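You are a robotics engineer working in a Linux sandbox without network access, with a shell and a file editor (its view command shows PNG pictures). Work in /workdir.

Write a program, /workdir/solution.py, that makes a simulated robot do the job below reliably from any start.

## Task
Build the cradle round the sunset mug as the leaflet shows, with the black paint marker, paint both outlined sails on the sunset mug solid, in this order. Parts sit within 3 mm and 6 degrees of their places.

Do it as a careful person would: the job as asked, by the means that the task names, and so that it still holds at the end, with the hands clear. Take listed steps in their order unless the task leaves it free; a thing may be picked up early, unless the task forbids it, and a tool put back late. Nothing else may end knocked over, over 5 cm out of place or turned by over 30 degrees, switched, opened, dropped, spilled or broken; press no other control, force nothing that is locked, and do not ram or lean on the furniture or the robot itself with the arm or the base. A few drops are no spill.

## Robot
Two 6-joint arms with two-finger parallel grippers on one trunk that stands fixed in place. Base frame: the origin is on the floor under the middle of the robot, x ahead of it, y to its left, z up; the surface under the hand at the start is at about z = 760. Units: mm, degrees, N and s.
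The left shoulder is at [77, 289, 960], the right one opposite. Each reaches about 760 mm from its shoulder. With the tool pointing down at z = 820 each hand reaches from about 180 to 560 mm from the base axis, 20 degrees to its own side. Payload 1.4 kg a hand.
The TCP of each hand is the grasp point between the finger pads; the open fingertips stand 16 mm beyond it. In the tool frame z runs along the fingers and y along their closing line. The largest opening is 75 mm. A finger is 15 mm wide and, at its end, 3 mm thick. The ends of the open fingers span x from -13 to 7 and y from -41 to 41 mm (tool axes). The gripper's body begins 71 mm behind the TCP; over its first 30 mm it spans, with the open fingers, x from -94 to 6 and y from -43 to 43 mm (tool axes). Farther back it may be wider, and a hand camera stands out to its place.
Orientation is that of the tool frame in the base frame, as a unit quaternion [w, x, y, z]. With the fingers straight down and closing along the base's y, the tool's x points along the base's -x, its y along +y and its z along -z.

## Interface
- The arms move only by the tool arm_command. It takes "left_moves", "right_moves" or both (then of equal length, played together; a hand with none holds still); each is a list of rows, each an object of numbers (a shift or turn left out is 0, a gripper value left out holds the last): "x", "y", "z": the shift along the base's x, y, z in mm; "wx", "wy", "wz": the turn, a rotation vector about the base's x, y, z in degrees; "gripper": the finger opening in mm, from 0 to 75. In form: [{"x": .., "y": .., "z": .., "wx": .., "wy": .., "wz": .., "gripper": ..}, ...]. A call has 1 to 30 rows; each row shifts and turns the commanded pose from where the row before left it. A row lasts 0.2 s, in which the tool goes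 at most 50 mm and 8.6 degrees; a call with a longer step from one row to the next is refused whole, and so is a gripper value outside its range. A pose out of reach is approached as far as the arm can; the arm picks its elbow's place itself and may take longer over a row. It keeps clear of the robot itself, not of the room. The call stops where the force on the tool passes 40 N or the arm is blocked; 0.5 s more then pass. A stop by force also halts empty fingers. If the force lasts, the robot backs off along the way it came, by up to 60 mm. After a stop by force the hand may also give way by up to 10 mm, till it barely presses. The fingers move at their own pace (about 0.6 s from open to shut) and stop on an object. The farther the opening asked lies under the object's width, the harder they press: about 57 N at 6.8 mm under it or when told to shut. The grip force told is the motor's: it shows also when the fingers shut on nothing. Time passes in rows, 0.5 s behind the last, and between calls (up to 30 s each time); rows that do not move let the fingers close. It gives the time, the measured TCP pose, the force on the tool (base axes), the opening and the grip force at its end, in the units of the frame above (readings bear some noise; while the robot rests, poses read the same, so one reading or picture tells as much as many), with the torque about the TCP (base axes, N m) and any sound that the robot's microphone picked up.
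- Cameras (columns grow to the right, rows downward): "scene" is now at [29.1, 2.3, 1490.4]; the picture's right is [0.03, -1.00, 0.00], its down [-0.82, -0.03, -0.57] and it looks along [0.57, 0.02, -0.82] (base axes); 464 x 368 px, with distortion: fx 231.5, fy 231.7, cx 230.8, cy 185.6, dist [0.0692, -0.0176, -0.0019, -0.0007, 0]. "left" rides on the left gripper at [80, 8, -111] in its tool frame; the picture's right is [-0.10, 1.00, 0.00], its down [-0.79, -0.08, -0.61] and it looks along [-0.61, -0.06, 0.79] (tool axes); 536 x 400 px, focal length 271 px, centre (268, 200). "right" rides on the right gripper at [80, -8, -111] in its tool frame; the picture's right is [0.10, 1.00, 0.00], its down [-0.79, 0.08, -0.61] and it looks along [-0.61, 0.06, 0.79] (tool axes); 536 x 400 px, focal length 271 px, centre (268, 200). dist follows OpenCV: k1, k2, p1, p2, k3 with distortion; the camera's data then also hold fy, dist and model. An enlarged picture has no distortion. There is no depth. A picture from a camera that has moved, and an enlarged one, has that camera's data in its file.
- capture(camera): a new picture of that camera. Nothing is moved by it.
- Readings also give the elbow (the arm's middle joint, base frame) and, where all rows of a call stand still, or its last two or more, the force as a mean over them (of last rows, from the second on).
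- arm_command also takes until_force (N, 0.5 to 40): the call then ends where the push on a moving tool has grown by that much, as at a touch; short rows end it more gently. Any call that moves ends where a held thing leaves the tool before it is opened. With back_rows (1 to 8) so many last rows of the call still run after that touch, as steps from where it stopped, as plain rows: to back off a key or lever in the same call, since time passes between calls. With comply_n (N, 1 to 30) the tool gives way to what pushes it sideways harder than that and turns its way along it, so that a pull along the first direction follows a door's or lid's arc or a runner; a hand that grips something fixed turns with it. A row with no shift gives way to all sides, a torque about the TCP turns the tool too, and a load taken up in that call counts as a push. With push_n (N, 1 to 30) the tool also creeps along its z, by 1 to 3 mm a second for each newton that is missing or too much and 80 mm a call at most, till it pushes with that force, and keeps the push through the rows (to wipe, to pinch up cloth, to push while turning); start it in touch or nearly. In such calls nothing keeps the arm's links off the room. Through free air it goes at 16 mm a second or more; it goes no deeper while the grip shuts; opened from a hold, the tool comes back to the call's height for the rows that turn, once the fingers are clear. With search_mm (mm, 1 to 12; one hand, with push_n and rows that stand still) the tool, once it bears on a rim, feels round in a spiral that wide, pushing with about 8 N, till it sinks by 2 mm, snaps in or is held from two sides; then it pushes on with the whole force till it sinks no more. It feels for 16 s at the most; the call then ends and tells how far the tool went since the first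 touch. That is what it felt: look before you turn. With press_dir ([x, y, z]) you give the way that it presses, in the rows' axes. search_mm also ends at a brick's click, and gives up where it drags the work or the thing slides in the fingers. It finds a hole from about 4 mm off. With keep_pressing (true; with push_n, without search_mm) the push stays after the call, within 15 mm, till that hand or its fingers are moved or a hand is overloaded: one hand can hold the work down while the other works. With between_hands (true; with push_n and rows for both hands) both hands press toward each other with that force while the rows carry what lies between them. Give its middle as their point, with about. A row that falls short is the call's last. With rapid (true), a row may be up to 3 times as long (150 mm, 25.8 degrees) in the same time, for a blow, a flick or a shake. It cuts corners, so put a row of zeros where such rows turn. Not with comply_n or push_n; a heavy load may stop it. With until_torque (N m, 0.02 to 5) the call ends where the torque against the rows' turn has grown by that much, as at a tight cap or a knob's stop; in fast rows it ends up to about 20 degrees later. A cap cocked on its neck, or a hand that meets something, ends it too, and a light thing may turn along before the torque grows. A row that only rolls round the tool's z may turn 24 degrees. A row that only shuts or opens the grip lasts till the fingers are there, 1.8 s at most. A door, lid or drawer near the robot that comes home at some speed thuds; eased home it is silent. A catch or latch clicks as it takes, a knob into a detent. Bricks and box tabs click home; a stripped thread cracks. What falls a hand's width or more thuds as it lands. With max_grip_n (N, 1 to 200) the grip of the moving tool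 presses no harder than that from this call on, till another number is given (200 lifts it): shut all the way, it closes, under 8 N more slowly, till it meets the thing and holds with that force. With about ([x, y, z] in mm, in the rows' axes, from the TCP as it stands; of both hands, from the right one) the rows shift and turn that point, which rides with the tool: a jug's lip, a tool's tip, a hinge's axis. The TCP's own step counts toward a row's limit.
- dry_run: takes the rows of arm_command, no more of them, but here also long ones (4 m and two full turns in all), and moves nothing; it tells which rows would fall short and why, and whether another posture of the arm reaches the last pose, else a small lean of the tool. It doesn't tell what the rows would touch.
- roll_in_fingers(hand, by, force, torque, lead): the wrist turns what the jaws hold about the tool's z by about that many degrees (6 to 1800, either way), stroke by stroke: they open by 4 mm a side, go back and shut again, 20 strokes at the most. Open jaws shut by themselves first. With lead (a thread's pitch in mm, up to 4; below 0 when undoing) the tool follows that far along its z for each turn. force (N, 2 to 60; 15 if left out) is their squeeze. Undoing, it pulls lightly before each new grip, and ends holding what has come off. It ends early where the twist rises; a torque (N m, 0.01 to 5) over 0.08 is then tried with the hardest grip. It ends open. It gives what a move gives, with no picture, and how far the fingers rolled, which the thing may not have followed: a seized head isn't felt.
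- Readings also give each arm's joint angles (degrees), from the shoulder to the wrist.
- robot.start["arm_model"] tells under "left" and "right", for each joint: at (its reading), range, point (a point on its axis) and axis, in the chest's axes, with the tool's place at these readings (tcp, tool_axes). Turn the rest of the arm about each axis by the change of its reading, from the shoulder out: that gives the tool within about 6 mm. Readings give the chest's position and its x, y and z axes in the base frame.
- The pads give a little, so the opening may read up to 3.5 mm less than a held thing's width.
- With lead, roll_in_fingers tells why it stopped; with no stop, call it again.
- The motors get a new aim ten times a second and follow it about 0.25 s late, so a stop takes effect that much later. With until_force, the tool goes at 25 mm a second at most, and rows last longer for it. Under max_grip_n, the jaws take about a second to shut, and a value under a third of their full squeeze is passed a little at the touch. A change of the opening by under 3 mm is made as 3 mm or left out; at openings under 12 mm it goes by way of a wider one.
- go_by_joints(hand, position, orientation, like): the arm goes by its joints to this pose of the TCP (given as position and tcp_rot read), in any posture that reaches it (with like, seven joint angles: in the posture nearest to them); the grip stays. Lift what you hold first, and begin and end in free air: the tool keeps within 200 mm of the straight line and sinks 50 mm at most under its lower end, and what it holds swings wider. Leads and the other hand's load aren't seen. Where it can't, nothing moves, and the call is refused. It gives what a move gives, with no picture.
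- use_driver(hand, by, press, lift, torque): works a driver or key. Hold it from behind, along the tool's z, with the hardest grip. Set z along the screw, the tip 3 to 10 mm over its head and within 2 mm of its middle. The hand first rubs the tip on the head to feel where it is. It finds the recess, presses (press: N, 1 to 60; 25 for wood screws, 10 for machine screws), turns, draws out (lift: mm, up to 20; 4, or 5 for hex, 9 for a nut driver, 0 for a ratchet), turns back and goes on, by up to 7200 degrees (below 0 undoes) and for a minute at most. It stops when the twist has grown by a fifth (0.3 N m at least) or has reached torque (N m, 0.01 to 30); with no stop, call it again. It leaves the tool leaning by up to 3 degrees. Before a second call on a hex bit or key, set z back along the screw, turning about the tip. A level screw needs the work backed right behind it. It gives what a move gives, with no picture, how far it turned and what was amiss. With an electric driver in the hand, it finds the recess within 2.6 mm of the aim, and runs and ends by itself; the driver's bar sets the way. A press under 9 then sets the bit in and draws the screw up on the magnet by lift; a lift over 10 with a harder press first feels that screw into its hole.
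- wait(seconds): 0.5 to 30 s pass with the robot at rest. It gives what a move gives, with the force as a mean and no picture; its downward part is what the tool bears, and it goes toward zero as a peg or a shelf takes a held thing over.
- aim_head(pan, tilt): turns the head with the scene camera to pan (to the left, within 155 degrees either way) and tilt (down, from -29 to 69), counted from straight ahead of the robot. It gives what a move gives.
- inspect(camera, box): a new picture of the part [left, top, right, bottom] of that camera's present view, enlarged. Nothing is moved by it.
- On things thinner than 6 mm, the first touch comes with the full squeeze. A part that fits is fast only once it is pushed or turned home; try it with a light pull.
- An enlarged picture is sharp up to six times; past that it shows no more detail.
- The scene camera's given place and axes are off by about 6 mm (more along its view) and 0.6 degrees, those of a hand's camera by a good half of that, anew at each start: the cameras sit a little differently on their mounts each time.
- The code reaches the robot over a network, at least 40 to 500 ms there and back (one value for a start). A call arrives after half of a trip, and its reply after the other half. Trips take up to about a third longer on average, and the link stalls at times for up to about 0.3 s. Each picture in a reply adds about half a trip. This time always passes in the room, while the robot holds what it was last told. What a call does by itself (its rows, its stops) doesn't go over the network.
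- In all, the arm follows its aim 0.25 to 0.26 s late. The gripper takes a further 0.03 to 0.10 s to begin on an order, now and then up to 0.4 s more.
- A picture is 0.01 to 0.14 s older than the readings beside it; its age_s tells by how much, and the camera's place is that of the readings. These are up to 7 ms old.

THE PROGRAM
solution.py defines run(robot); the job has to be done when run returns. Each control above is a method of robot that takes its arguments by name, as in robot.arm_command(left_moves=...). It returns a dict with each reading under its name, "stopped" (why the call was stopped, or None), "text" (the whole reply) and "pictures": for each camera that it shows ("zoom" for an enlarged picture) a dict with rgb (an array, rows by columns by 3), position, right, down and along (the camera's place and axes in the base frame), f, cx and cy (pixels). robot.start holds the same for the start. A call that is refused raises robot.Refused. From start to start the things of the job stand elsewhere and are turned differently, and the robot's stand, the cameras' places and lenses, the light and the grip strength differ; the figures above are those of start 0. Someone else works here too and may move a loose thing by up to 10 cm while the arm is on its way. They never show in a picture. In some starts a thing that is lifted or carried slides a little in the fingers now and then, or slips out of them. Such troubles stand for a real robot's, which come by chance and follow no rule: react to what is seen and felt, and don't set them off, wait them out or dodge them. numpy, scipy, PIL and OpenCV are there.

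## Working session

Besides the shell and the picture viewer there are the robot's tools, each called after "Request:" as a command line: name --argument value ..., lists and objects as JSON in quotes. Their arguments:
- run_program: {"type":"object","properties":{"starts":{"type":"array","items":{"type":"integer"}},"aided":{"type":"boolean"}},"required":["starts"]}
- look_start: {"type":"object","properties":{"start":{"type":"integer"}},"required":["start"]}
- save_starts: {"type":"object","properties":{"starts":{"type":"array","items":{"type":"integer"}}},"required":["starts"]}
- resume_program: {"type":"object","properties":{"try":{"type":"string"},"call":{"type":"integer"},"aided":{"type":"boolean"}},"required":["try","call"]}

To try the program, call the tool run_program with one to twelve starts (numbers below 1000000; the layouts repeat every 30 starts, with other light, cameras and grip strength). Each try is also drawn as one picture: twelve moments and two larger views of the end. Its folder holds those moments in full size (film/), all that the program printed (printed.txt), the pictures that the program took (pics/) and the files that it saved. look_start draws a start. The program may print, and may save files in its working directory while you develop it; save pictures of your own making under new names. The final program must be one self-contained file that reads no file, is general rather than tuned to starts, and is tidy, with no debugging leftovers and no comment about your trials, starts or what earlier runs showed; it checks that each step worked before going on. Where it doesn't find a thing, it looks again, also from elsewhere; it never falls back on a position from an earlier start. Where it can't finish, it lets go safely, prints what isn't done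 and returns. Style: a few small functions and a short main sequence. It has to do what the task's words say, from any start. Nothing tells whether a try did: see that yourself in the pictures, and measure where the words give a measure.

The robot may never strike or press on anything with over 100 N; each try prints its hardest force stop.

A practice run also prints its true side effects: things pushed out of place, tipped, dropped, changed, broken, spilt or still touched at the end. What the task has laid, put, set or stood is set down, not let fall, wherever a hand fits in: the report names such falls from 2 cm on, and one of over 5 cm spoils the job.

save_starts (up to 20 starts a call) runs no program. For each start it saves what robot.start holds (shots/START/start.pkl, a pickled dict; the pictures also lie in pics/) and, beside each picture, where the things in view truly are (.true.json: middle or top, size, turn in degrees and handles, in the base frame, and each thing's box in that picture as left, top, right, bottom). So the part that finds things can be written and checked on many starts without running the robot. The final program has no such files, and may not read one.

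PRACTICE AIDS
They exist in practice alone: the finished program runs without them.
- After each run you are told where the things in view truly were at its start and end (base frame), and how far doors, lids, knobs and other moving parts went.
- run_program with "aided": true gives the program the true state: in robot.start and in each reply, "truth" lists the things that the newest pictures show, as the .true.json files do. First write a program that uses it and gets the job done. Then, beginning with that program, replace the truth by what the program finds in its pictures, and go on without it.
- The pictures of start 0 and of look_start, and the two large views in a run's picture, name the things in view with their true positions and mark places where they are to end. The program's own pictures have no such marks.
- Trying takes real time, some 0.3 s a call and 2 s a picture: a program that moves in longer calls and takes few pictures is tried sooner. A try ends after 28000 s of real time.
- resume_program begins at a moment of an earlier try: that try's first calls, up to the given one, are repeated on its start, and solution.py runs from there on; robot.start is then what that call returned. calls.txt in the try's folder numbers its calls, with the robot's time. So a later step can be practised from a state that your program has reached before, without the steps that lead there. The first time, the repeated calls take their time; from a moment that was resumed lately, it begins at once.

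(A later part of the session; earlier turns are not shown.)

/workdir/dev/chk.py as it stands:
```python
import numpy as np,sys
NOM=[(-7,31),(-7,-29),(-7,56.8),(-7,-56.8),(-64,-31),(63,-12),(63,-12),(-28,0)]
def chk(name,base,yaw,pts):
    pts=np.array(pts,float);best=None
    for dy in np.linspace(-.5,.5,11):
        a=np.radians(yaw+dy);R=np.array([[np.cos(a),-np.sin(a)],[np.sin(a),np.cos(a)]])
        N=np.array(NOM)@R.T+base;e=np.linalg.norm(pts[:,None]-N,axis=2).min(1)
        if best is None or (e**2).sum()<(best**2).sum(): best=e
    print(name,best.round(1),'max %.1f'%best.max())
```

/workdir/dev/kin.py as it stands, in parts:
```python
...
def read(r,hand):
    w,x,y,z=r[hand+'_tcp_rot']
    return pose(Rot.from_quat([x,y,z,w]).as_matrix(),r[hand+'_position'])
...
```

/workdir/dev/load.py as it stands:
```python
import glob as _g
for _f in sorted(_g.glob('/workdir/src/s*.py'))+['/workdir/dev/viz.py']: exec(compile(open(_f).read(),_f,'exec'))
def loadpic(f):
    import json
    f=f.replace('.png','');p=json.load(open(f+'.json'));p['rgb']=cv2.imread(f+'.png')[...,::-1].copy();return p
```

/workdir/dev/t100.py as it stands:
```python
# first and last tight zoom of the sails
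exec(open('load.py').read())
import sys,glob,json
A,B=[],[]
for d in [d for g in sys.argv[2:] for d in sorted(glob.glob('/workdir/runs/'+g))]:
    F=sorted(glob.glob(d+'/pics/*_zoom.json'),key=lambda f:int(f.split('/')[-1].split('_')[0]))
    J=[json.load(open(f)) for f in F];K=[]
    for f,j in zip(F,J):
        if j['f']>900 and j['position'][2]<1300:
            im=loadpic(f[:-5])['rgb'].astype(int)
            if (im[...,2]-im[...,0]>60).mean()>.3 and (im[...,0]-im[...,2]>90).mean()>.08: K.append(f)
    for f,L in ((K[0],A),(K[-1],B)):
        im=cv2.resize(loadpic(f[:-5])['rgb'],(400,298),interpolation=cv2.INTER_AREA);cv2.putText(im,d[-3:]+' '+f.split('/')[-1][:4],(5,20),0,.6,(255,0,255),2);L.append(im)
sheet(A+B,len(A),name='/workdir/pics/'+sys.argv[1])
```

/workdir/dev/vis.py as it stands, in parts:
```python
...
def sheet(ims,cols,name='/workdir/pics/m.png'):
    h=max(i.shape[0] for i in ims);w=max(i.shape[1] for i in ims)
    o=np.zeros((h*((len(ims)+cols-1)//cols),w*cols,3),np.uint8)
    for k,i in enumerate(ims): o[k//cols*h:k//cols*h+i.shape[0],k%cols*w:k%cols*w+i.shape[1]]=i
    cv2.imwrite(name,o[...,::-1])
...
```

Request:
run_program --starts '[248,249,252,253]'

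```text
start 248: the program ran to its end; ended at 2107 s after 1434 calls; force stops 0; side effects: none; picture: runs/064_start248/film.png
truly, at the start (base frame, mm): vee block middle [427.0, 141.0, 792.0], turned -87.0 degrees; vee block middle [479.0, 143.0, 792.0], turned -87.0 degrees; stop peg middle [457.0, 64.0, 802.0], turned -87.0 degrees; stop peg middle [459.0, 20.0, 802.0], turned -87.0 degrees; stop peg middle [461.0, -24.0, 802.0], turned -87.0 degrees; hand rest middle [457.0, 228.0, 803.0], turned -2.0 degrees; cork pad middle [384.0, 292.0, 772.0], turned -14.0 degrees; sunset mug middle [590.0, -115.0, 792.0], turned -83.0 degrees; black paint marker middle [454.0, -196.0, 766.0], turned 163.0 degrees; hair dryer middle [553.0, 455.0, 789.0], turned -152.0 degrees; small ware board middle [454.0, 124.0, 770.0], turned -87.0 degrees; hair dryer switch middle [598.0, 446.0, 805.0], slid to -0.0 (shut 0.0, open 16.0); cradle base middle [575.0, -305.0, 771.0], turned -90.0 degrees
truly, at the end (base frame, mm): vee block middle [395.0, -250.0, 795.0], turned -177.0 degrees; vee block middle [398.0, -310.0, 795.0], turned 3.0 degrees; stop peg middle [399.0, -338.0, 805.0], turned 63.0 degrees; stop peg middle [393.0, -225.0, 805.0], turned -141.0 degrees; stop peg middle [341.0, -314.0, 805.0], turned -119.0 degrees; hand rest middle [466.0, -289.0, 806.0], turned 3.0 degrees; cork pad middle [466.0, -288.0, 842.0], turned 3.0 degrees; sunset mug middle [376.0, -281.0, 844.0], turned 3.0 degrees; black paint marker middle [339.0, -482.0, 766.0], turned 151.0 degrees; test tile middle [480.0, -640.0, 763.0], turned -82.0 degrees; sponge middle [460.0, -800.0, 776.0]; cradle base middle [403.0, -280.0, 771.0], turned 3.0 degrees;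 hair dryer middle [553.0, 455.0, 789.0], turned -152.0 degrees; cap of the black marker middle [580.0, -489.0, 766.0], turned -46.0 degrees
truly, parts that move: hair dryer switch slides from 0 (shut) to 16 (open) mm: -0 at the start, -0 to -0 on the way, -0 at the end; wheel head turns from 0 (shut) to 360 (open) degrees: -0 at the start, -0 to -0 on the way, -0 at the end; nib of the black marker slides from 0 (shut) to 3 (open) mm: -0 at the start, -0 to -0 on the way, -0 at the end
The cradle is built and both sails are painted solid.

start 249: the program ran to its end; ended at 2099 s after 1551 calls; force stops 0; side effects: none; picture: runs/064_start249/film.png
truly, at the start (base frame, mm): vee block middle [426.0, 159.0, 792.0], turned -89.0 degrees; vee block middle [478.0, 160.0, 792.0], turned -89.0 degrees; stop peg middle [454.0, 82.0, 802.0], turned -89.0 degrees; stop peg middle [454.0, 38.0, 802.0], turned -89.0 degrees; stop peg middle [455.0, -6.0, 802.0], turned -89.0 degrees; hand rest middle [374.0, 249.0, 793.0], turned 29.0 degrees; cork pad middle [449.0, 295.0, 781.0], turned -89.0 degrees; sunset mug middle [590.0, -115.0, 792.0], turned -83.0 degrees; black paint marker middle [434.0, -165.0, 766.0], turned 164.0 degrees; hair dryer middle [553.0, 455.0, 789.0], turned -152.0 degrees; small ware board middle [452.0, 142.0, 770.0], turned -89.0 degrees; hair dryer switch middle [598.0, 446.0, 805.0], slid to -0.0 (shut 0.0, open 16.0); cradle base middle [575.0, -305.0, 771.0], turned -90.0 degrees
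truly, at the end (base frame, mm): vee block middle [394.0, -252.0, 795.0], turned -177.0 degrees; vee block middle [397.0, -311.0, 795.0], turned 3.0 degrees; stop peg middle [398.0, -339.0, 805.0], turned 18.0 degrees; stop peg middle [393.0, -225.0, 805.0], turned 67.0 degrees; stop peg middle [340.0, -315.0, 805.0], turned -123.0 degrees; hand rest middle [466.0, -291.0, 806.0], turned 3.0 degrees; cork pad middle [466.0, -291.0, 842.0], turned 2.0 degrees; sunset mug middle [374.0, -282.0, 844.0], turned 3.0 degrees; black paint marker middle [334.0, -503.0, 766.0], turned -60.0 degrees; test tile middle [480.0, -640.0, 763.0], turned -82.0 degrees; sponge middle [460.0, -800.0, 776.0]; hair dryer middle [553.0, 455.0, 789.0], turned -152.0 degrees; cradle base middle [403.0, -282.0, 771.0], turned 3.0 degrees; cap of the black marker middle [567.0, -456.0, 766.0], turned -44.0 degrees
truly, parts that move: hair dryer switch slides from 0 (shut) to 16 (open) mm: -0 at the start, -0 to -0 on the way, -0 at the end; wheel head turns from 0 (shut) to 360 (open) degrees: -0 at the start, -0 to -0 on the way, -0 at the end; nib of the black marker slides from 0 (shut) to 3 (open) mm: -0 at the start, -0 to -0 on the way, -0 at the end
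The cradle is built and both sails are painted solid.

start 252: the program ran to its end; ended at 1937 s after 1441 calls; force stops 0; side effects: none; picture: runs/064_start252/film.png
truly, at the start (base frame, mm): vee block middle [469.0, 188.0, 792.0], turned -90.0 degrees; vee block middle [521.0, 188.0, 792.0], turned -90.0 degrees; stop peg middle [495.0, 110.0, 802.0], turned -90.0 degrees; stop peg middle [495.0, 66.0, 802.0], turned -90.0 degrees; stop peg middle [495.0, 22.0, 802.0], turned -90.0 degrees; hand rest middle [539.0, 57.0, 803.0], turned 18.0 degrees; cork pad middle [426.0, 369.0, 771.0], turned -145.0 degrees; sunset mug middle [640.0, -65.0, 792.0], turned -83.0 degrees; black paint marker middle [435.0, -152.0, 766.0], turned 165.0 degrees; small ware board middle [495.0, 170.0, 770.0], turned -90.0 degrees; wheel head middle [665.0, 250.0, 816.0], turned to -0.0 degrees (shut 0.0, open 360.0); banding wheel middle [665.0, 250.0, 780.0], turned -90.0 degrees
truly, at the end (base frame, mm): vee block middle [402.0, -277.0, 795.0], turned 179.0 degrees; vee block middle [401.0, -337.0, 795.0], turned -1.0 degrees; stop peg middle [400.0, -365.0, 805.0], turned 49.0 degrees; stop peg middle [403.0, -251.0, 805.0], turned -175.0 degrees; stop peg middle [343.0, -337.0, 805.0], turned -127.0 degrees; hand rest middle [471.0, -322.0, 806.0], turned -2.0 degrees; cork pad middle [470.0, -321.0, 842.0], turned -1.0 degrees; sunset mug middle [381.0, -308.0, 844.0], turned -1.0 degrees; black paint marker middle [346.0, -519.0, 766.0], turned 151.0 degrees; cradle base middle [409.0, -308.0, 771.0], turned -2.0 degrees; test tile middle [530.0, -590.0, 763.0], turned -82.0 degrees; sponge middle [510.0, -750.0, 776.0]; cap of the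 black marker middle [576.0, -439.0, 766.0], turned -43.0 degrees; hair dryer middle [603.0, 505.0, 789.0], turned -152.0 degrees
truly, parts that move: wheel head turns from 0 (shut) to 360 (open) degrees: -0 at the start, -0 to -0 on the way, -0 at the end; hair dryer switch slides from 0 (shut) to 16 (open) mm: -0 at the start, -0 to -0 on the way, -0 at the end; nib of the black marker slides from 0 (shut) to 3 (open) mm: -0 at the start, -0 to -0 on the way, -0 at the end
The cradle is built and both sails are painted solid.

start 253: the program ran to its end; ended at 1986 s after 1409 calls; force stops 0; side effects: none; picture: runs/064_start253/film.png
truly, at the start (base frame, mm): vee block middle [417.0, 148.0, 792.0], turned -88.0 degrees; vee block middle [468.0, 150.0, 792.0], turned -88.0 degrees; stop peg middle [445.0, 71.0, 802.0], turned -88.0 degrees; stop peg middle [447.0, 27.0, 802.0], turned -88.0 degrees; stop peg middle [449.0, -17.0, 802.0], turned -88.0 degrees; hand rest middle [440.0, 226.0, 803.0], turned -88.0 degrees; cork pad middle [391.0, 298.0, 781.0], turned 4.0 degrees; sunset mug middle [590.0, -115.0, 792.0], turned -83.0 degrees; black paint marker middle [446.0, -178.0, 766.0], turned 156.0 degrees; small ware board middle [443.0, 131.0, 770.0], turned -88.0 degrees; wheel head middle [615.0, 200.0, 816.0], turned to -0.0 degrees (shut 0.0, open 360.0); banding wheel middle [615.0, 200.0, 780.0], turned -90.0 degrees; cradle base middle [575.0, -305.0, 771.0], turned -90.0 degrees
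truly, at the end (base frame, mm): vee block middle [394.0, -267.0, 795.0], turned 178.0 degrees; vee block middle [392.0, -326.0, 795.0], turned -2.0 degrees; stop peg middle [390.0, -354.0, 805.0], turned 13.0 degrees; stop peg middle [395.0, -241.0, 805.0], turned 66.0 degrees; stop peg middle [335.0, -326.0, 805.0], turned -118.0 degrees; hand rest middle [463.0, -312.0, 806.0], turned -3.0 degrees; cork pad middle [462.0, -312.0, 842.0], turned -3.0 degrees; sunset mug middle [372.0, -296.0, 844.0], turned -2.0 degrees; black paint marker middle [332.0, -507.0, 766.0], turned -30.0 degrees; test tile middle [480.0, -640.0, 763.0], turned -82.0 degrees; cradle base middle [400.0, -297.0, 771.0], turned -2.0 degrees; cap of the black marker middle [537.0, -484.0, 766.0], turned -52.0 degrees; hair dryer middle [553.0, 455.0, 789.0], turned -152.0 degrees; sponge middle [460.0, -800.0, 776.0]
truly, parts that move: wheel head turns from 0 (shut) to 360 (open) degrees: -0 at the start, -0 to -0 on the way, -0 at the end; hair dryer switch slides from 0 (shut) to 16 (open) mm: -0 at the start, -0 to -0 on the way, -0 at the end; nib of the black marker slides from 0 (shut) to 3 (open) mm: -0 at the start, -0 to 0.1 on the way, -0 at the end
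The cradle is built and both sails are painted solid.
```

```bash
cd /workdir/dev; cat > c64.py <<'E'
from chk import chk
chk(248,(403,-280),3,[(395,-250),(398,-310),(399,-338),(393,-225),(341,-314),(466,-289),(466,-288),(376,-281)])
chk(249,(403,-282),3,[(394,-252),(397,-311),(398,-339),(393,-225),(340,-315),(466,-291),(466,-291),(374,-282)])
chk(252,(409,-308),-2,[(402,-277),(401,-337),(400,-365),(403,-251),(343,-337),(471,-322),(470,-321),(381,-308)])
chk(253,(400,-297),-2,[(394,-267),(392,-326),(390,-354),(395,-241),(335,-326),(463,-312),(462,-312),(372,-296)])
E
python c64.py; python t100.py s64.png '064*' && python -c "
import cv2,numpy as np
cv2.imwrite('/workdir/pics/m.png',np.vstack([cv2.imread('/workdir/pics/s63.png'),cv2.imread('/workdir/pics/s64.png')]));print('ok')"
```

```text
248 [0.9 0.8 0.9 1.4 0.4 0.6 0.9 1.1] max 1.4
249 [0.9 0.4 0.5 0.8 0.9 0.5 0.5 1.6] max 1.6
252 [0.9 0.3 0.6 0.6 1.2 0.7 1.8 0.8] max 1.8
253 [1.3 0.3 0.9 1.1 0.6 0.7 0.7 0.1] max 1.3
ok
```

View /workdir/pics/m.png

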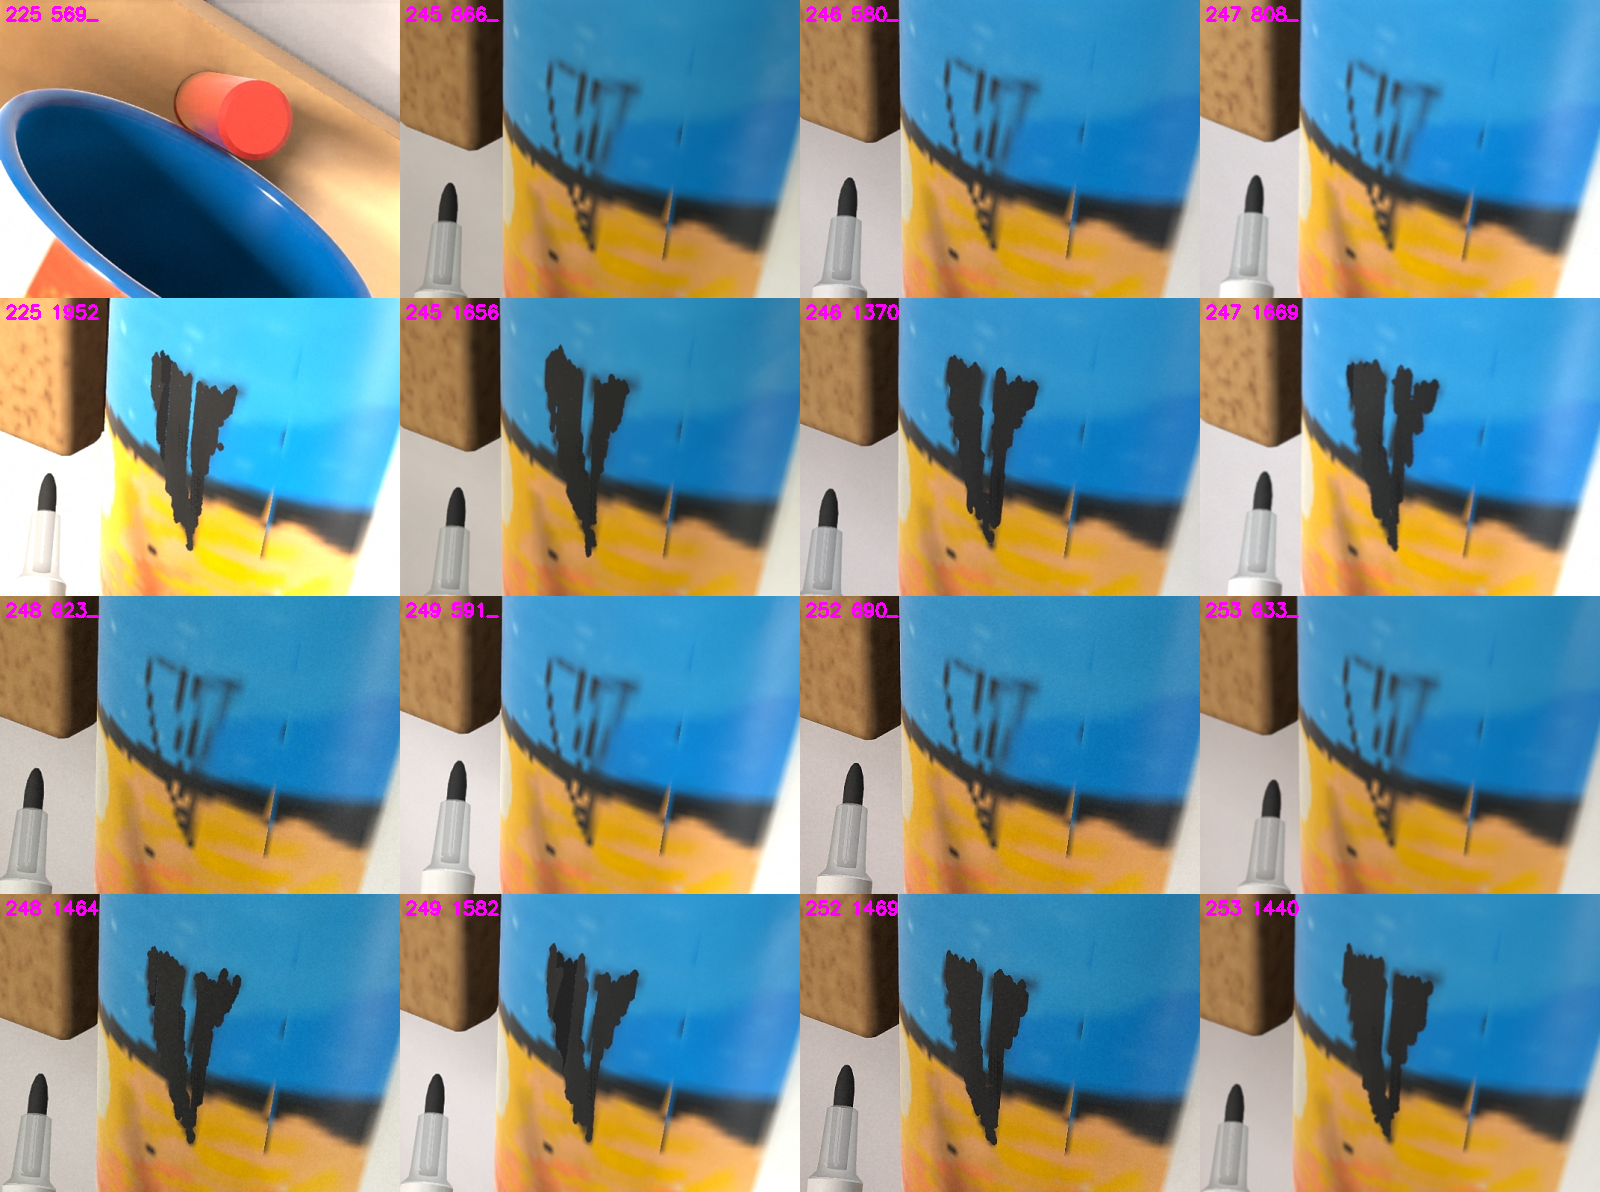

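```bash
cd /workdir && md5sum solution.py && wc -l solution.py && ls && ls tries 2>/dev/null | tail -20; cat c64.py dev/c64.py 2>/dev/null; cat t100.py dev/t100.py 2>/dev/null
```

```text
a046301c20bc3a132721c2a1438226fb  solution.py
1874 solution.py
__pycache__
dev
pics
runs
shots
solution.py
solution_049_final.py
src
src_043
src_044
src_045
src_046
src_048
src_052
src_053
src_054
src_056
src_057
src_060
src_061
start0
from chk import chk
chk(248,(403,-280),3,[(395,-250),(398,-310),(399,-338),(393,-225),(341,-314),(466,-289),(466,-288),(376,-281)])
chk(249,(403,-282),3,[(394,-252),(397,-311),(398,-339),(393,-225),(340,-315),(466,-291),(466,-291),(374,-282)])
chk(252,(409,-308),-2,[(402,-277),(401,-337),(400,-365),(403,-251),(343,-337),(471,-322),(470,-321),(381,-308)])
chk(253,(400,-297),-2,[(394,-267),(392,-326),(390,-354),(395,-241),(335,-326),(463,-312),(462,-312),(372,-296)])
# first and last tight zoom of the sails
exec(open('load.py').read())
import sys,glob,json
A,B=[],[]
for d in [d for g in sys.argv[2:] for d in sorted(glob.glob('/workdir/runs/'+g))]:
    F=sorted(glob.glob(d+'/pics/*_zoom.json'),key=lambda f:int(f.split('/')[-1].split('_')[0]))
    J=[json.load(open(f)) for f in F];K=[]
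    for f,j in zip(F,J):
        if j['f']>900 and j['position'][2]<1300:
            im=loadpic(f[:-5])['rgb'].astype(int)
            if (im[...,2]-im[...,0]>60).mean()>.3 and (im[...,0]-im[...,2]>90).mean()>.08: K.append(f)
    for f,L in ((K[0],A),(K[-1],B)):
        im=cv2.resize(loadpic(f[:-5])['rgb'],(400,298),interpolation=cv2.INTER_AREA);cv2.putText(im,d[-3:]+' '+f.split('/')[-1][:4],(5,20),0,.6,(255,0,255),2);L.append(im)
sheet(A+B,len(A),name='/workdir/pics/'+sys.argv[1])
```

Request:
run_program --starts '[254,255,256,257]'

```text
start 254: the program ran to its end; ended at 2840 s after 2107 calls; force stops 1, the hardest at 40 N; side effects: none; picture: runs/065_start254/film.png
truly, at the start (base frame, mm): vee block middle [410.0, 229.0, 792.0], turned -89.0 degrees; vee block middle [462.0, 230.0, 792.0], turned -89.0 degrees; stop peg middle [437.0, 151.0, 802.0], turned -89.0 degrees; stop peg middle [438.0, 107.0, 802.0], turned -89.0 degrees; stop peg middle [439.0, 63.0, 802.0], turned -89.0 degrees; hand rest middle [435.0, 306.0, 803.0], turned -89.0 degrees; cork pad middle [378.0, 407.0, 771.0], turned 108.0 degrees; sunset mug middle [590.0, -15.0, 792.0], turned -83.0 degrees; black paint marker middle [481.0, -124.0, 766.0], turned 146.0 degrees; small ware board middle [436.0, 211.0, 770.0], turned -89.0 degrees; wheel head middle [615.0, 300.0, 816.0], turned to -0.0 degrees (shut 0.0, open 360.0); banding wheel middle [615.0, 300.0, 780.0], turned -90.0 degrees; cradle base middle [575.0, -205.0, 771.0], turned -90.0 degrees; hair dryer switch middle [598.0, 546.0, 805.0], slid to -0.0 (shut 0.0, open 16.0)
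truly, at the end (base frame, mm): vee block middle [397.0, -256.0, 795.0], turned 177.0 degrees; vee block middle [393.0, -316.0, 795.0], turned -3.0 degrees; stop peg middle [392.0, -344.0, 805.0], turned -37.0 degrees; stop peg middle [397.0, -230.0, 805.0], turned 139.0 degrees; stop peg middle [336.0, -316.0, 805.0], turned -133.0 degrees; hand rest middle [464.0, -303.0, 806.0], turned 177.0 degrees; cork pad middle [464.0, -302.0, 842.0], turned 177.0 degrees; sunset mug middle [374.0, -286.0, 844.0], turned -3.0 degrees; black paint marker middle [336.0, -520.0, 766.0], turned -31.0 degrees; test tile middle [480.0, -540.0, 763.0], turned -82.0 degrees; sponge middle [460.0, -700.0, 776.0]; cradle base middle [402.0, -288.0, 771.0], turned -3.0 degrees; hair dryer middle [553.0, 555.0, 789.0], turned -152.0 degrees; cap of the black marker middle [518.0, -441.0, 766.0], turned -62.0 degrees; hair dryer switch middle [598.0, 546.0, 805.0], slid to -0.0 (shut 0.0, open 16.0)
truly, parts that move: wheel head turns from 0 (shut) to 360 (open) degrees: -0 at the start, -0 to -0 on the way, -0 at the end; hair dryer switch slides from 0 (shut) to 16 (open) mm: -0 at the start, -0 to -0 on the way, -0 at the end; nib of the black marker slides from 0 (shut) to 3 (open) mm: -0 at the start, -0 to 1.1 on the way, -0 at the end
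Trying again: the fingers missed the black paint marker
Trying again: the right arm stopped in row 19 (right hand): the force on the tool passed its limit at 40 N (the readings are from after the stop); the commanded pose is now the measured one
Trying again: the stop peg does not sit right
The cradle is built and both sails are painted solid.

start 255: the program ran to its end; ended at 2189 s after 1229 calls; force stops 0; side effects: none; picture: runs/065_start255/film.png
truly, at the start (base frame, mm): vee block middle [427.0, 196.0, 792.0], turned -88.0 degrees; vee block middle [479.0, 197.0, 792.0], turned -88.0 degrees; stop peg middle [455.0, 118.0, 802.0], turned -88.0 degrees; stop peg middle [456.0, 74.0, 802.0], turned -88.0 degrees; stop peg middle [457.0, 30.0, 802.0], turned -88.0 degrees; hand rest middle [450.0, 273.0, 803.0], turned -88.0 degrees; cork pad middle [407.0, 78.0, 781.0], turned -178.0 degrees; sunset mug middle [590.0, -65.0, 792.0], turned -83.0 degrees; black paint marker middle [470.0, -145.0, 766.0], turned 136.0 degrees; hair dryer middle [553.0, 505.0, 789.0], turned -152.0 degrees; cradle base middle [575.0, -255.0, 771.0], turned -90.0 degrees; hair dryer switch middle [598.0, 496.0, 805.0], slid to -0.0 (shut 0.0, open 16.0); small ware board middle [453.0, 178.0, 770.0], turned -88.0 degrees; wheel head middle [615.0, 250.0, 816.0], turned to -0.0 degrees (shut 0.0, open 360.0); cap of the black marker middle [450.0, -464.0, 766.0], turned -73.0 degrees
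truly, at the end (base frame, mm): vee block middle [402.0, -265.0, 795.0], turned 178.0 degrees; vee block middle [400.0, -325.0, 795.0], turned -2.0 degrees; stop peg middle [399.0, -353.0, 805.0], turned -166.0 degrees; stop peg middle [403.0, -239.0, 805.0], turned 154.0 degrees; stop peg middle [343.0, -324.0, 805.0], turned -98.0 degrees; hand rest middle [471.0, -310.0, 806.0], turned 178.0 degrees; cork pad middle [470.0, -311.0, 842.0], turned 178.0 degrees; sunset mug middle [380.0, -295.0, 844.0], turned -2.0 degrees; black paint marker middle [330.0, -532.0, 766.0], turned 149.0 degrees; cap of the black marker middle [450.0, -464.0, 766.0], turned -73.0 degrees; test tile middle [480.0, -590.0, 763.0], turned -82.0 degrees; sponge middle [460.0, -750.0, 776.0]; hair dryer middle [553.0, 505.0, 789.0], turned -152.0 degrees; cradle base middle [408.0, -296.0, 771.0], turned -2.0 degrees; hair dryer switch middle [598.0, 496.0, 805.0], slid to -0.0 (shut 0.0, open 16.0)
truly, parts that move: hair dryer switch slides from 0 (shut) to 16 (open) mm: -0 at the start, -0 to -0 on the way, -0 at the end; wheel head turns from 0 (shut) to 360 (open) degrees: -0 at the start, -0 to -0 on the way, -0 at the end; nib of the black marker slides from 0 (shut) to 3 (open) mm: -0 at the start, -0 to -0 on the way, -0 at the end
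The cradle is built and both sails are painted solid.

start 256: the program ran to its end; ended at 2554 s after 1617 calls; force stops 0; side effects: none; picture: runs/065_start256/film.png
truly, at the start (base frame, mm): vee block middle [469.0, 138.0, 792.0], turned -90.0 degrees; vee block middle [521.0, 138.0, 792.0], turned -90.0 degrees; stop peg middle [495.0, 60.0, 802.0], turned -90.0 degrees; stop peg middle [495.0, 16.0, 802.0], turned -90.0 degrees; stop peg middle [495.0, -28.0, 802.0], turned -90.0 degrees; hand rest middle [495.0, 215.0, 803.0], turned -90.0 degrees; cork pad middle [559.0, 307.0, 772.0], turned 48.0 degrees; sunset mug middle [640.0, -115.0, 792.0], turned -83.0 degrees; black paint marker middle [532.0, -157.0, 766.0], turned 159.0 degrees; hair dryer middle [603.0, 455.0, 789.0], turned -152.0 degrees; hair dryer switch middle [648.0, 446.0, 805.0], slid to -0.0 (shut 0.0, open 16.0); small ware board middle [495.0, 120.0, 770.0], turned -90.0 degrees
truly, at the end (base frame, mm): vee block middle [390.0, -274.0, 795.0], turned 178.0 degrees; vee block middle [388.0, -333.0, 795.0], turned -2.0 degrees; stop peg middle [386.0, -361.0, 805.0], turned -161.0 degrees; stop peg middle [391.0, -248.0, 805.0], turned -3.0 degrees; stop peg middle [331.0, -333.0, 805.0], turned -110.0 degrees; hand rest middle [458.0, -319.0, 806.0], turned -3.0 degrees; cork pad middle [458.0, -319.0, 842.0], turned 177.0 degrees; sunset mug middle [368.0, -303.0, 844.0], turned -2.0 degrees; black paint marker middle [334.0, -519.0, 766.0], turned -29.0 degrees; cradle base middle [396.0, -305.0, 771.0], turned -2.0 degrees; test tile middle [530.0, -640.0, 763.0], turned -82.0 degrees; sponge middle [510.0, -800.0, 776.0]
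truly, parts that move: hair dryer switch slides from 0 (shut) to 16 (open) mm: -0 at the start, -0 to -0 on the way, -0 at the end; wheel head turns from 0 (shut) to 360 (open) degrees: -0 at the start, -0 to -0 on the way, -0 at the end; nib of the black marker slides from 0 (shut) to 3 (open) mm: -0 at the start, -0 to -0 on the way, -0 at the end
The cradle is built and both sails are painted solid.

start 257: the program ran to its end; ended at 2212 s after 1439 calls; force stops 0; side effects: none; picture: runs/065_start257/film.png
truly, at the start (base frame, mm): vee block middle [430.0, 137.0, 792.0], turned -90.0 degrees; vee block middle [482.0, 137.0, 792.0], turned -90.0 degrees; stop peg middle [456.0, 59.0, 802.0], turned -90.0 degrees; stop peg middle [456.0, 15.0, 802.0], turned -90.0 degrees; stop peg middle [456.0, -29.0, 802.0], turned -90.0 degrees; hand rest middle [436.0, 217.0, 803.0], turned -66.0 degrees; cork pad middle [382.0, 325.0, 771.0], turned -71.0 degrees; sunset mug middle [590.0, -115.0, 792.0], turned -83.0 degrees; black paint marker middle [427.0, -193.0, 766.0], turned 151.0 degrees; small ware board middle [456.0, 119.0, 770.0], turned -90.0 degrees; wheel head middle [615.0, 200.0, 816.0], turned to -0.0 degrees (shut 0.0, open 360.0); banding wheel middle [615.0, 200.0, 780.0], turned -90.0 degrees; cradle base middle [575.0, -305.0, 771.0], turned -90.0 degrees
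truly, at the end (base frame, mm): vee block middle [402.0, -247.0, 795.0], turned -176.0 degrees; vee block middle [407.0, -307.0, 795.0], turned 4.0 degrees; stop peg middle [408.0, -334.0, 805.0], turned -99.0 degrees; stop peg middle [399.0, -221.0, 805.0], turned 79.0 degrees; stop peg middle [350.0, -312.0, 805.0], turned -119.0 degrees; hand rest middle [475.0, -284.0, 806.0], turned 4.0 degrees; cork pad middle [474.0, -284.0, 842.0], turned 5.0 degrees; sunset mug middle [384.0, -279.0, 844.0], turned 4.0 degrees; black paint marker middle [350.0, -493.0, 766.0], turned 149.0 degrees; test tile middle [480.0, -640.0, 763.0], turned -82.0 degrees; cap of the black marker middle [492.0, -505.0, 766.0], turned -57.0 degrees; hair dryer middle [553.0, 455.0, 789.0], turned -152.0 degrees; sponge middle [460.0, -800.0, 776.0]; cradle base middle [411.0, -277.0, 771.0], turned 4.0 degrees; hair dryer switch middle [598.0, 446.0, 805.0], slid to -0.0 (shut 0.0, open 16.0)
truly, parts that move: wheel head turns from 0 (shut) to 360 (open) degrees: -0 at the start, -0 to -0 on the way, -0 at the end; hair dryer switch slides from 0 (shut) to 16 (open) mm: -0 at the start, -0 to -0 on the way, -0 at the end; nib of the black marker slides from 0 (shut) to 3 (open) mm: -0 at the start, -0 to 0.2 on the way, -0 at the end
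The cradle is built and both sails are painted solid.
```

```bash
cd /workdir && md5sum solution.py && ls runs | tail -6 && cd dev && cat chk.py && cat > c65.py <<'E'
from chk import chk
chk(254,(402,-288),-3,[(397,-256),(393,-316),(392,-344),(397,-230),(336,-316),(464,-303),(464,-302),(374,-286)])
chk(255,(408,-296),-2,[(402,-265),(400,-325),(399,-353),(403,-239),(343,-324),(471,-310),(470,-311),(380,-295)])
chk(256,(396,-305),-2,[(390,-274),(388,-333),(386,-361),(391,-248),(331,-333),(458,-319),(458,-319),(368,-303)])
chk(257,(411,-277),4,[(402,-247),(407,-307),(408,-334),(399,-221),(350,-312),(475,-284),(474,-284),(384,-279)])
E
python c65.py; python t100.py m65.png '065*'; ls -la ../pics/m65.png
```

```text
a046301c20bc3a132721c2a1438226fb  solution.py
064_start252
064_start253
065_start254
065_start255
065_start256
065_start257
import numpy as np,sys
NOM=[(-7,31),(-7,-29),(-7,56.8),(-7,-56.8),(-64,-31),(63,-12),(63,-12),(-28,0)]
def chk(name,base,yaw,pts):
    pts=np.array(pts,float);best=None
    for dy in np.linspace(-.5,.5,11):
        a=np.radians(yaw+dy);R=np.array([[np.cos(a),-np.sin(a)],[np.sin(a),np.cos(a)]])
        N=np.array(NOM)@R.T+base;e=np.linalg.norm(pts[:,None]-N,axis=2).min(1)
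        if best is None or (e**2).sum()<(best**2).sum(): best=e
    print(name,best.round(1),'max %.1f'%best.max())
254 [0.9 0.9 0.5 1.2 0.6 0.4 1.  0.7] max 1.2
255 [0.3 0.3 0.5 0.2 0.5 0.7 0.8 0.1] max 0.8
256 [0.4 0.7 0.9 0.3 0.4 0.7 0.7 0.9] max 0.9
257 [0.5 0.9 0.4 0.7 0.9 0.3 0.7 0.9] max 0.9
-rw-r--r-- 1 agent agent 1207496 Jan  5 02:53 ../pics/m65.png
```

View /workdir/pics/m65.png

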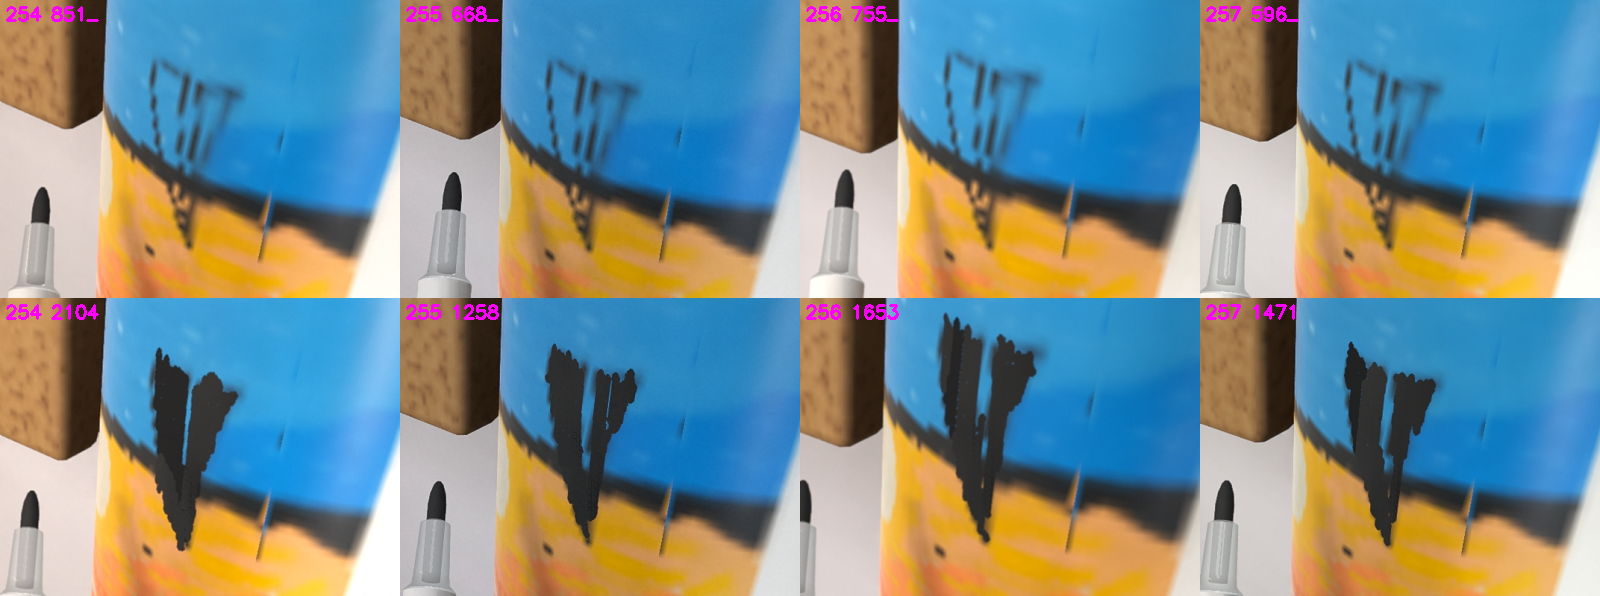

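View /workdir/runs/065_start254/film.png

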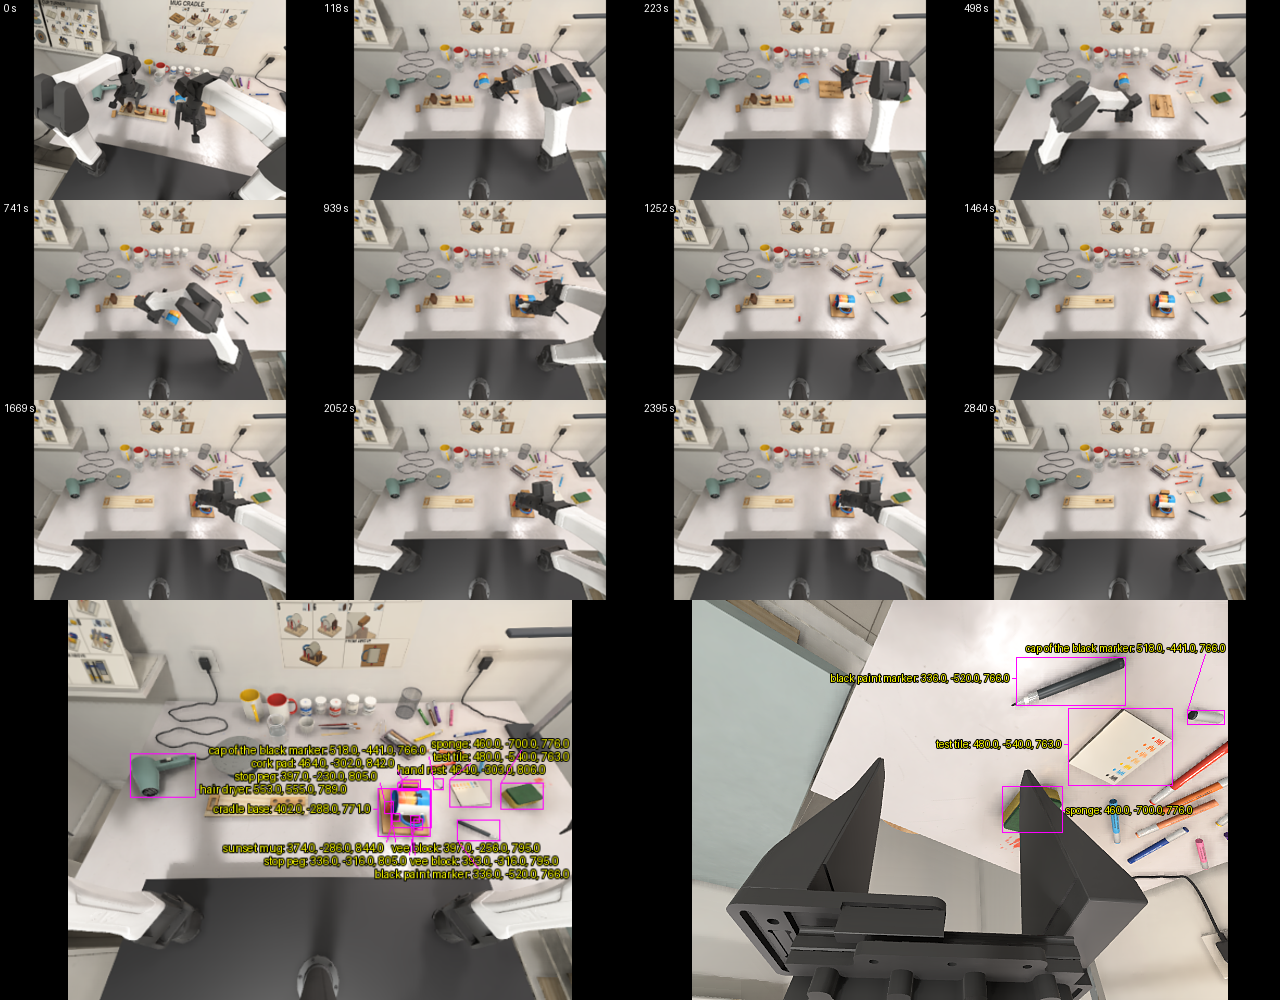

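```bash
cd /workdir/runs/065_start254 && cat printed.txt; grep -n -i "stop\|limit" calls.txt | grep -i "40\|limit" | head; head -3 calls.txt
```

```text
Trying again: the fingers missed the black paint marker
Trying again: the right arm stopped in row 19 (right hand): the force on the tool passed its limit at 40 N (the readings are from after the stop); the commanded pose is now the measured one
Trying again: the stop peg does not sit right
The cradle is built and both sails are painted solid.
1 2.3 s aim_head
2 6.3 s arm_command
3 11.8 s arm_command
```

```bash
cd /workdir/dev && cat > t101.py <<'E'
exec(open('load.py').read())
import glob
L=[]
for s,n in ((254,2104),(255,1258),(256,1653),(257,1471)):
    p=loadpic(f'/workdir/runs/065_start{s}/pics/{n}_zoom');im=p['rgb'];H,W=im.shape[:2];k=W/400
    c=im[int(10*k):int(260*k),int(130*k):int(255*k)]
    c=cv2.resize(c,(450,900),interpolation=cv2.INTER_CUBIC);L.append(c)
    print(s,im.shape,p['f'],np.round(p['position']))
sheet(L,4,name='/workdir/pics/m66.png')
E
python t101.py; cd ../runs/065_start254; ls; grep -v "arm_command$\|inspect$\|capture$\|dry_run$\|aim_head$" calls.txt | head -40
```

```text
254 (400, 536, 3) 1104.7 [ 316. -364.  999.]
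255 (400, 536, 3) 1127.7 [ 335. -369.  991.]
256 (400, 536, 3) 1216.4 [ 316. -375.  990.]
257 (400, 536, 3) 1139.6 [ 333. -351.  999.]
calls.txt
film
film.png
pics
printed.txt
solution.py
```

View /workdir/pics/m66.png

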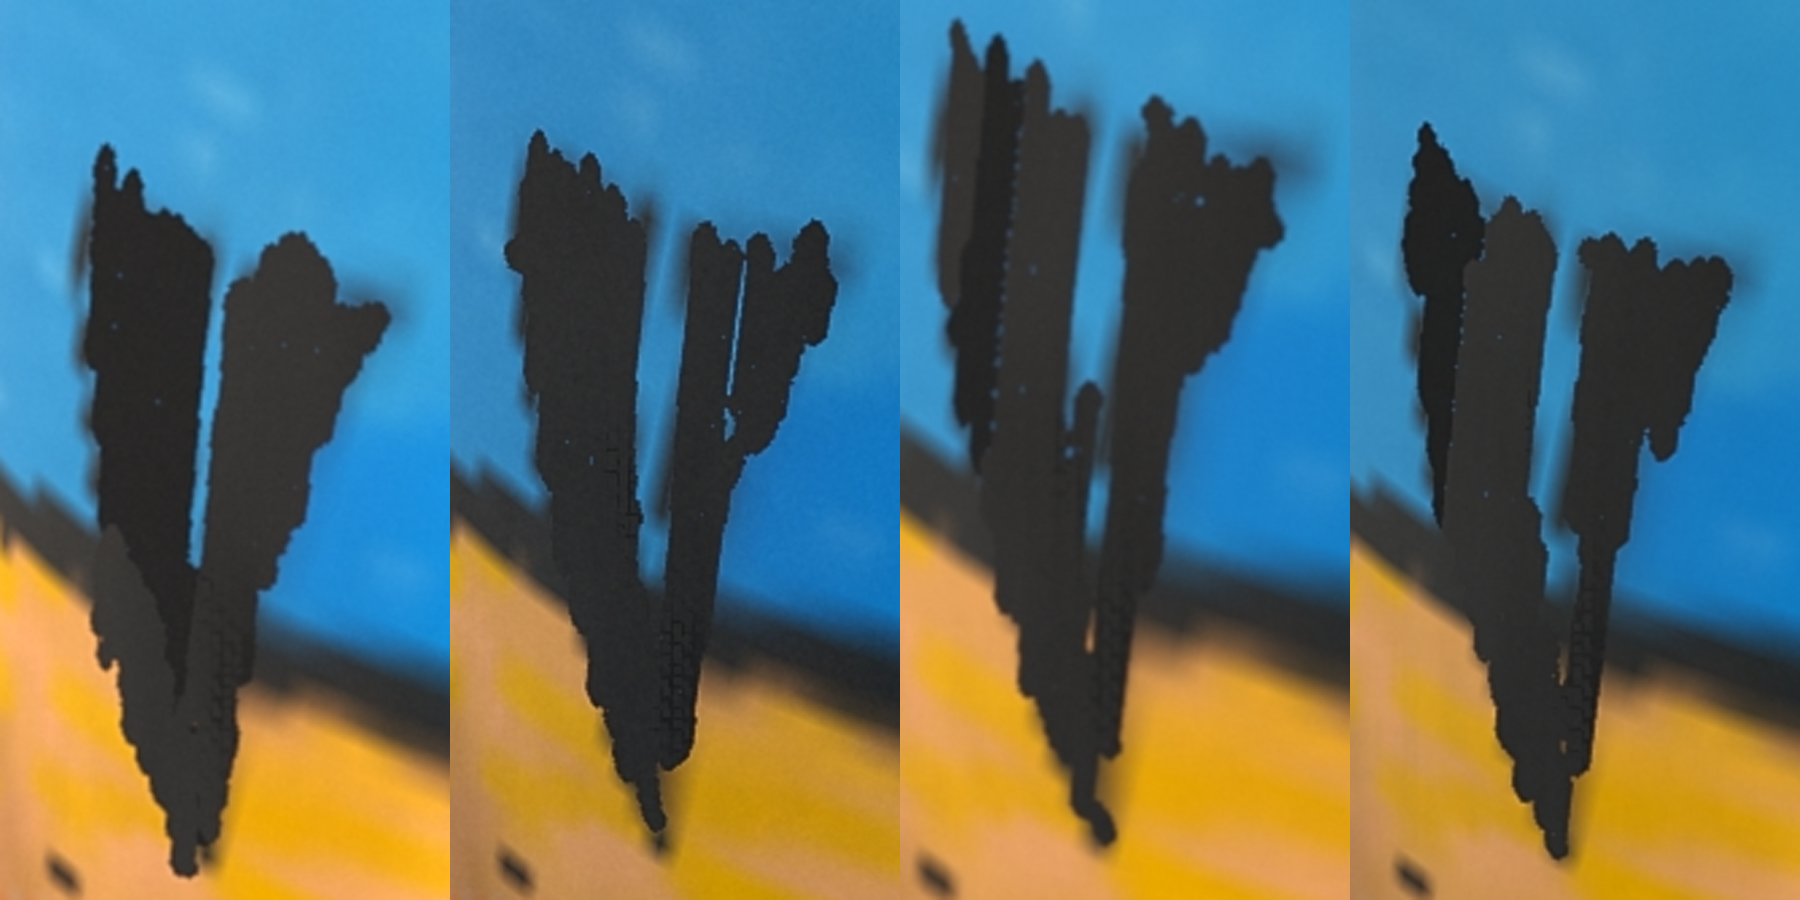

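```bash
cd /workdir/dev && cat > t102.py <<'E'
exec(open('load.py').read())
p=loadpic('/workdir/runs/065_start255/pics/1258_zoom');im=p['rgb'];k=536/400
c=cv2.resize(im[int(10*k):int(260*k),int(130*k):int(255*k)],(450,900),interpolation=cv2.INTER_CUBIC).astype(float)
m=np.zeros((900,450),np.uint8);cv2.fillPoly(m,[np.array([(246,250),(378,262),(372,335),(345,360),(320,440),(280,465),(262,600),(238,755),(216,762),(222,540)])],1)
b=np.clip((c[...,2]-55)/(195-55),0,1)
d=np.linalg.norm(np.array(p['position'])-[400,-290,885]);s=p['f']/d*450/(125*k)
print('bare share',(b*m).sum()/m.sum(),'px/mm',s,'width mm',b[270:430,265:305].sum(1).mean()/s)
E
python t102.py; cat > t103.py <<'E'
exec(open('load.py').read())
import glob
F=sorted(glob.glob('/workdir/runs/065_start254/pics/*_right.json'),key=lambda f:int(f.split('/')[-1].split('_')[0]))
F=[f for f in F if int(f.split('/')[-1].split('_')[0])<820];print(len(F))
F=F[::max(1,-(-len(F)//48))];L=[]
for f in F:
    im=cv2.resize(loadpic(f[:-5])['rgb'],(240,180),interpolation=cv2.INTER_AREA);cv2.putText(im,f.split('/')[-1][:4],(5,20),0,.6,(255,0,255),2);L.append(im)
while len(L)%8: L.append(L[0]*0)
sheet(L,8,name='/workdir/pics/m67.png')
E
python t103.py
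```

```text
bare share 0.019990751219987102 px/mm 20.57068209909034 width mm 0.16019244482362485
7
```

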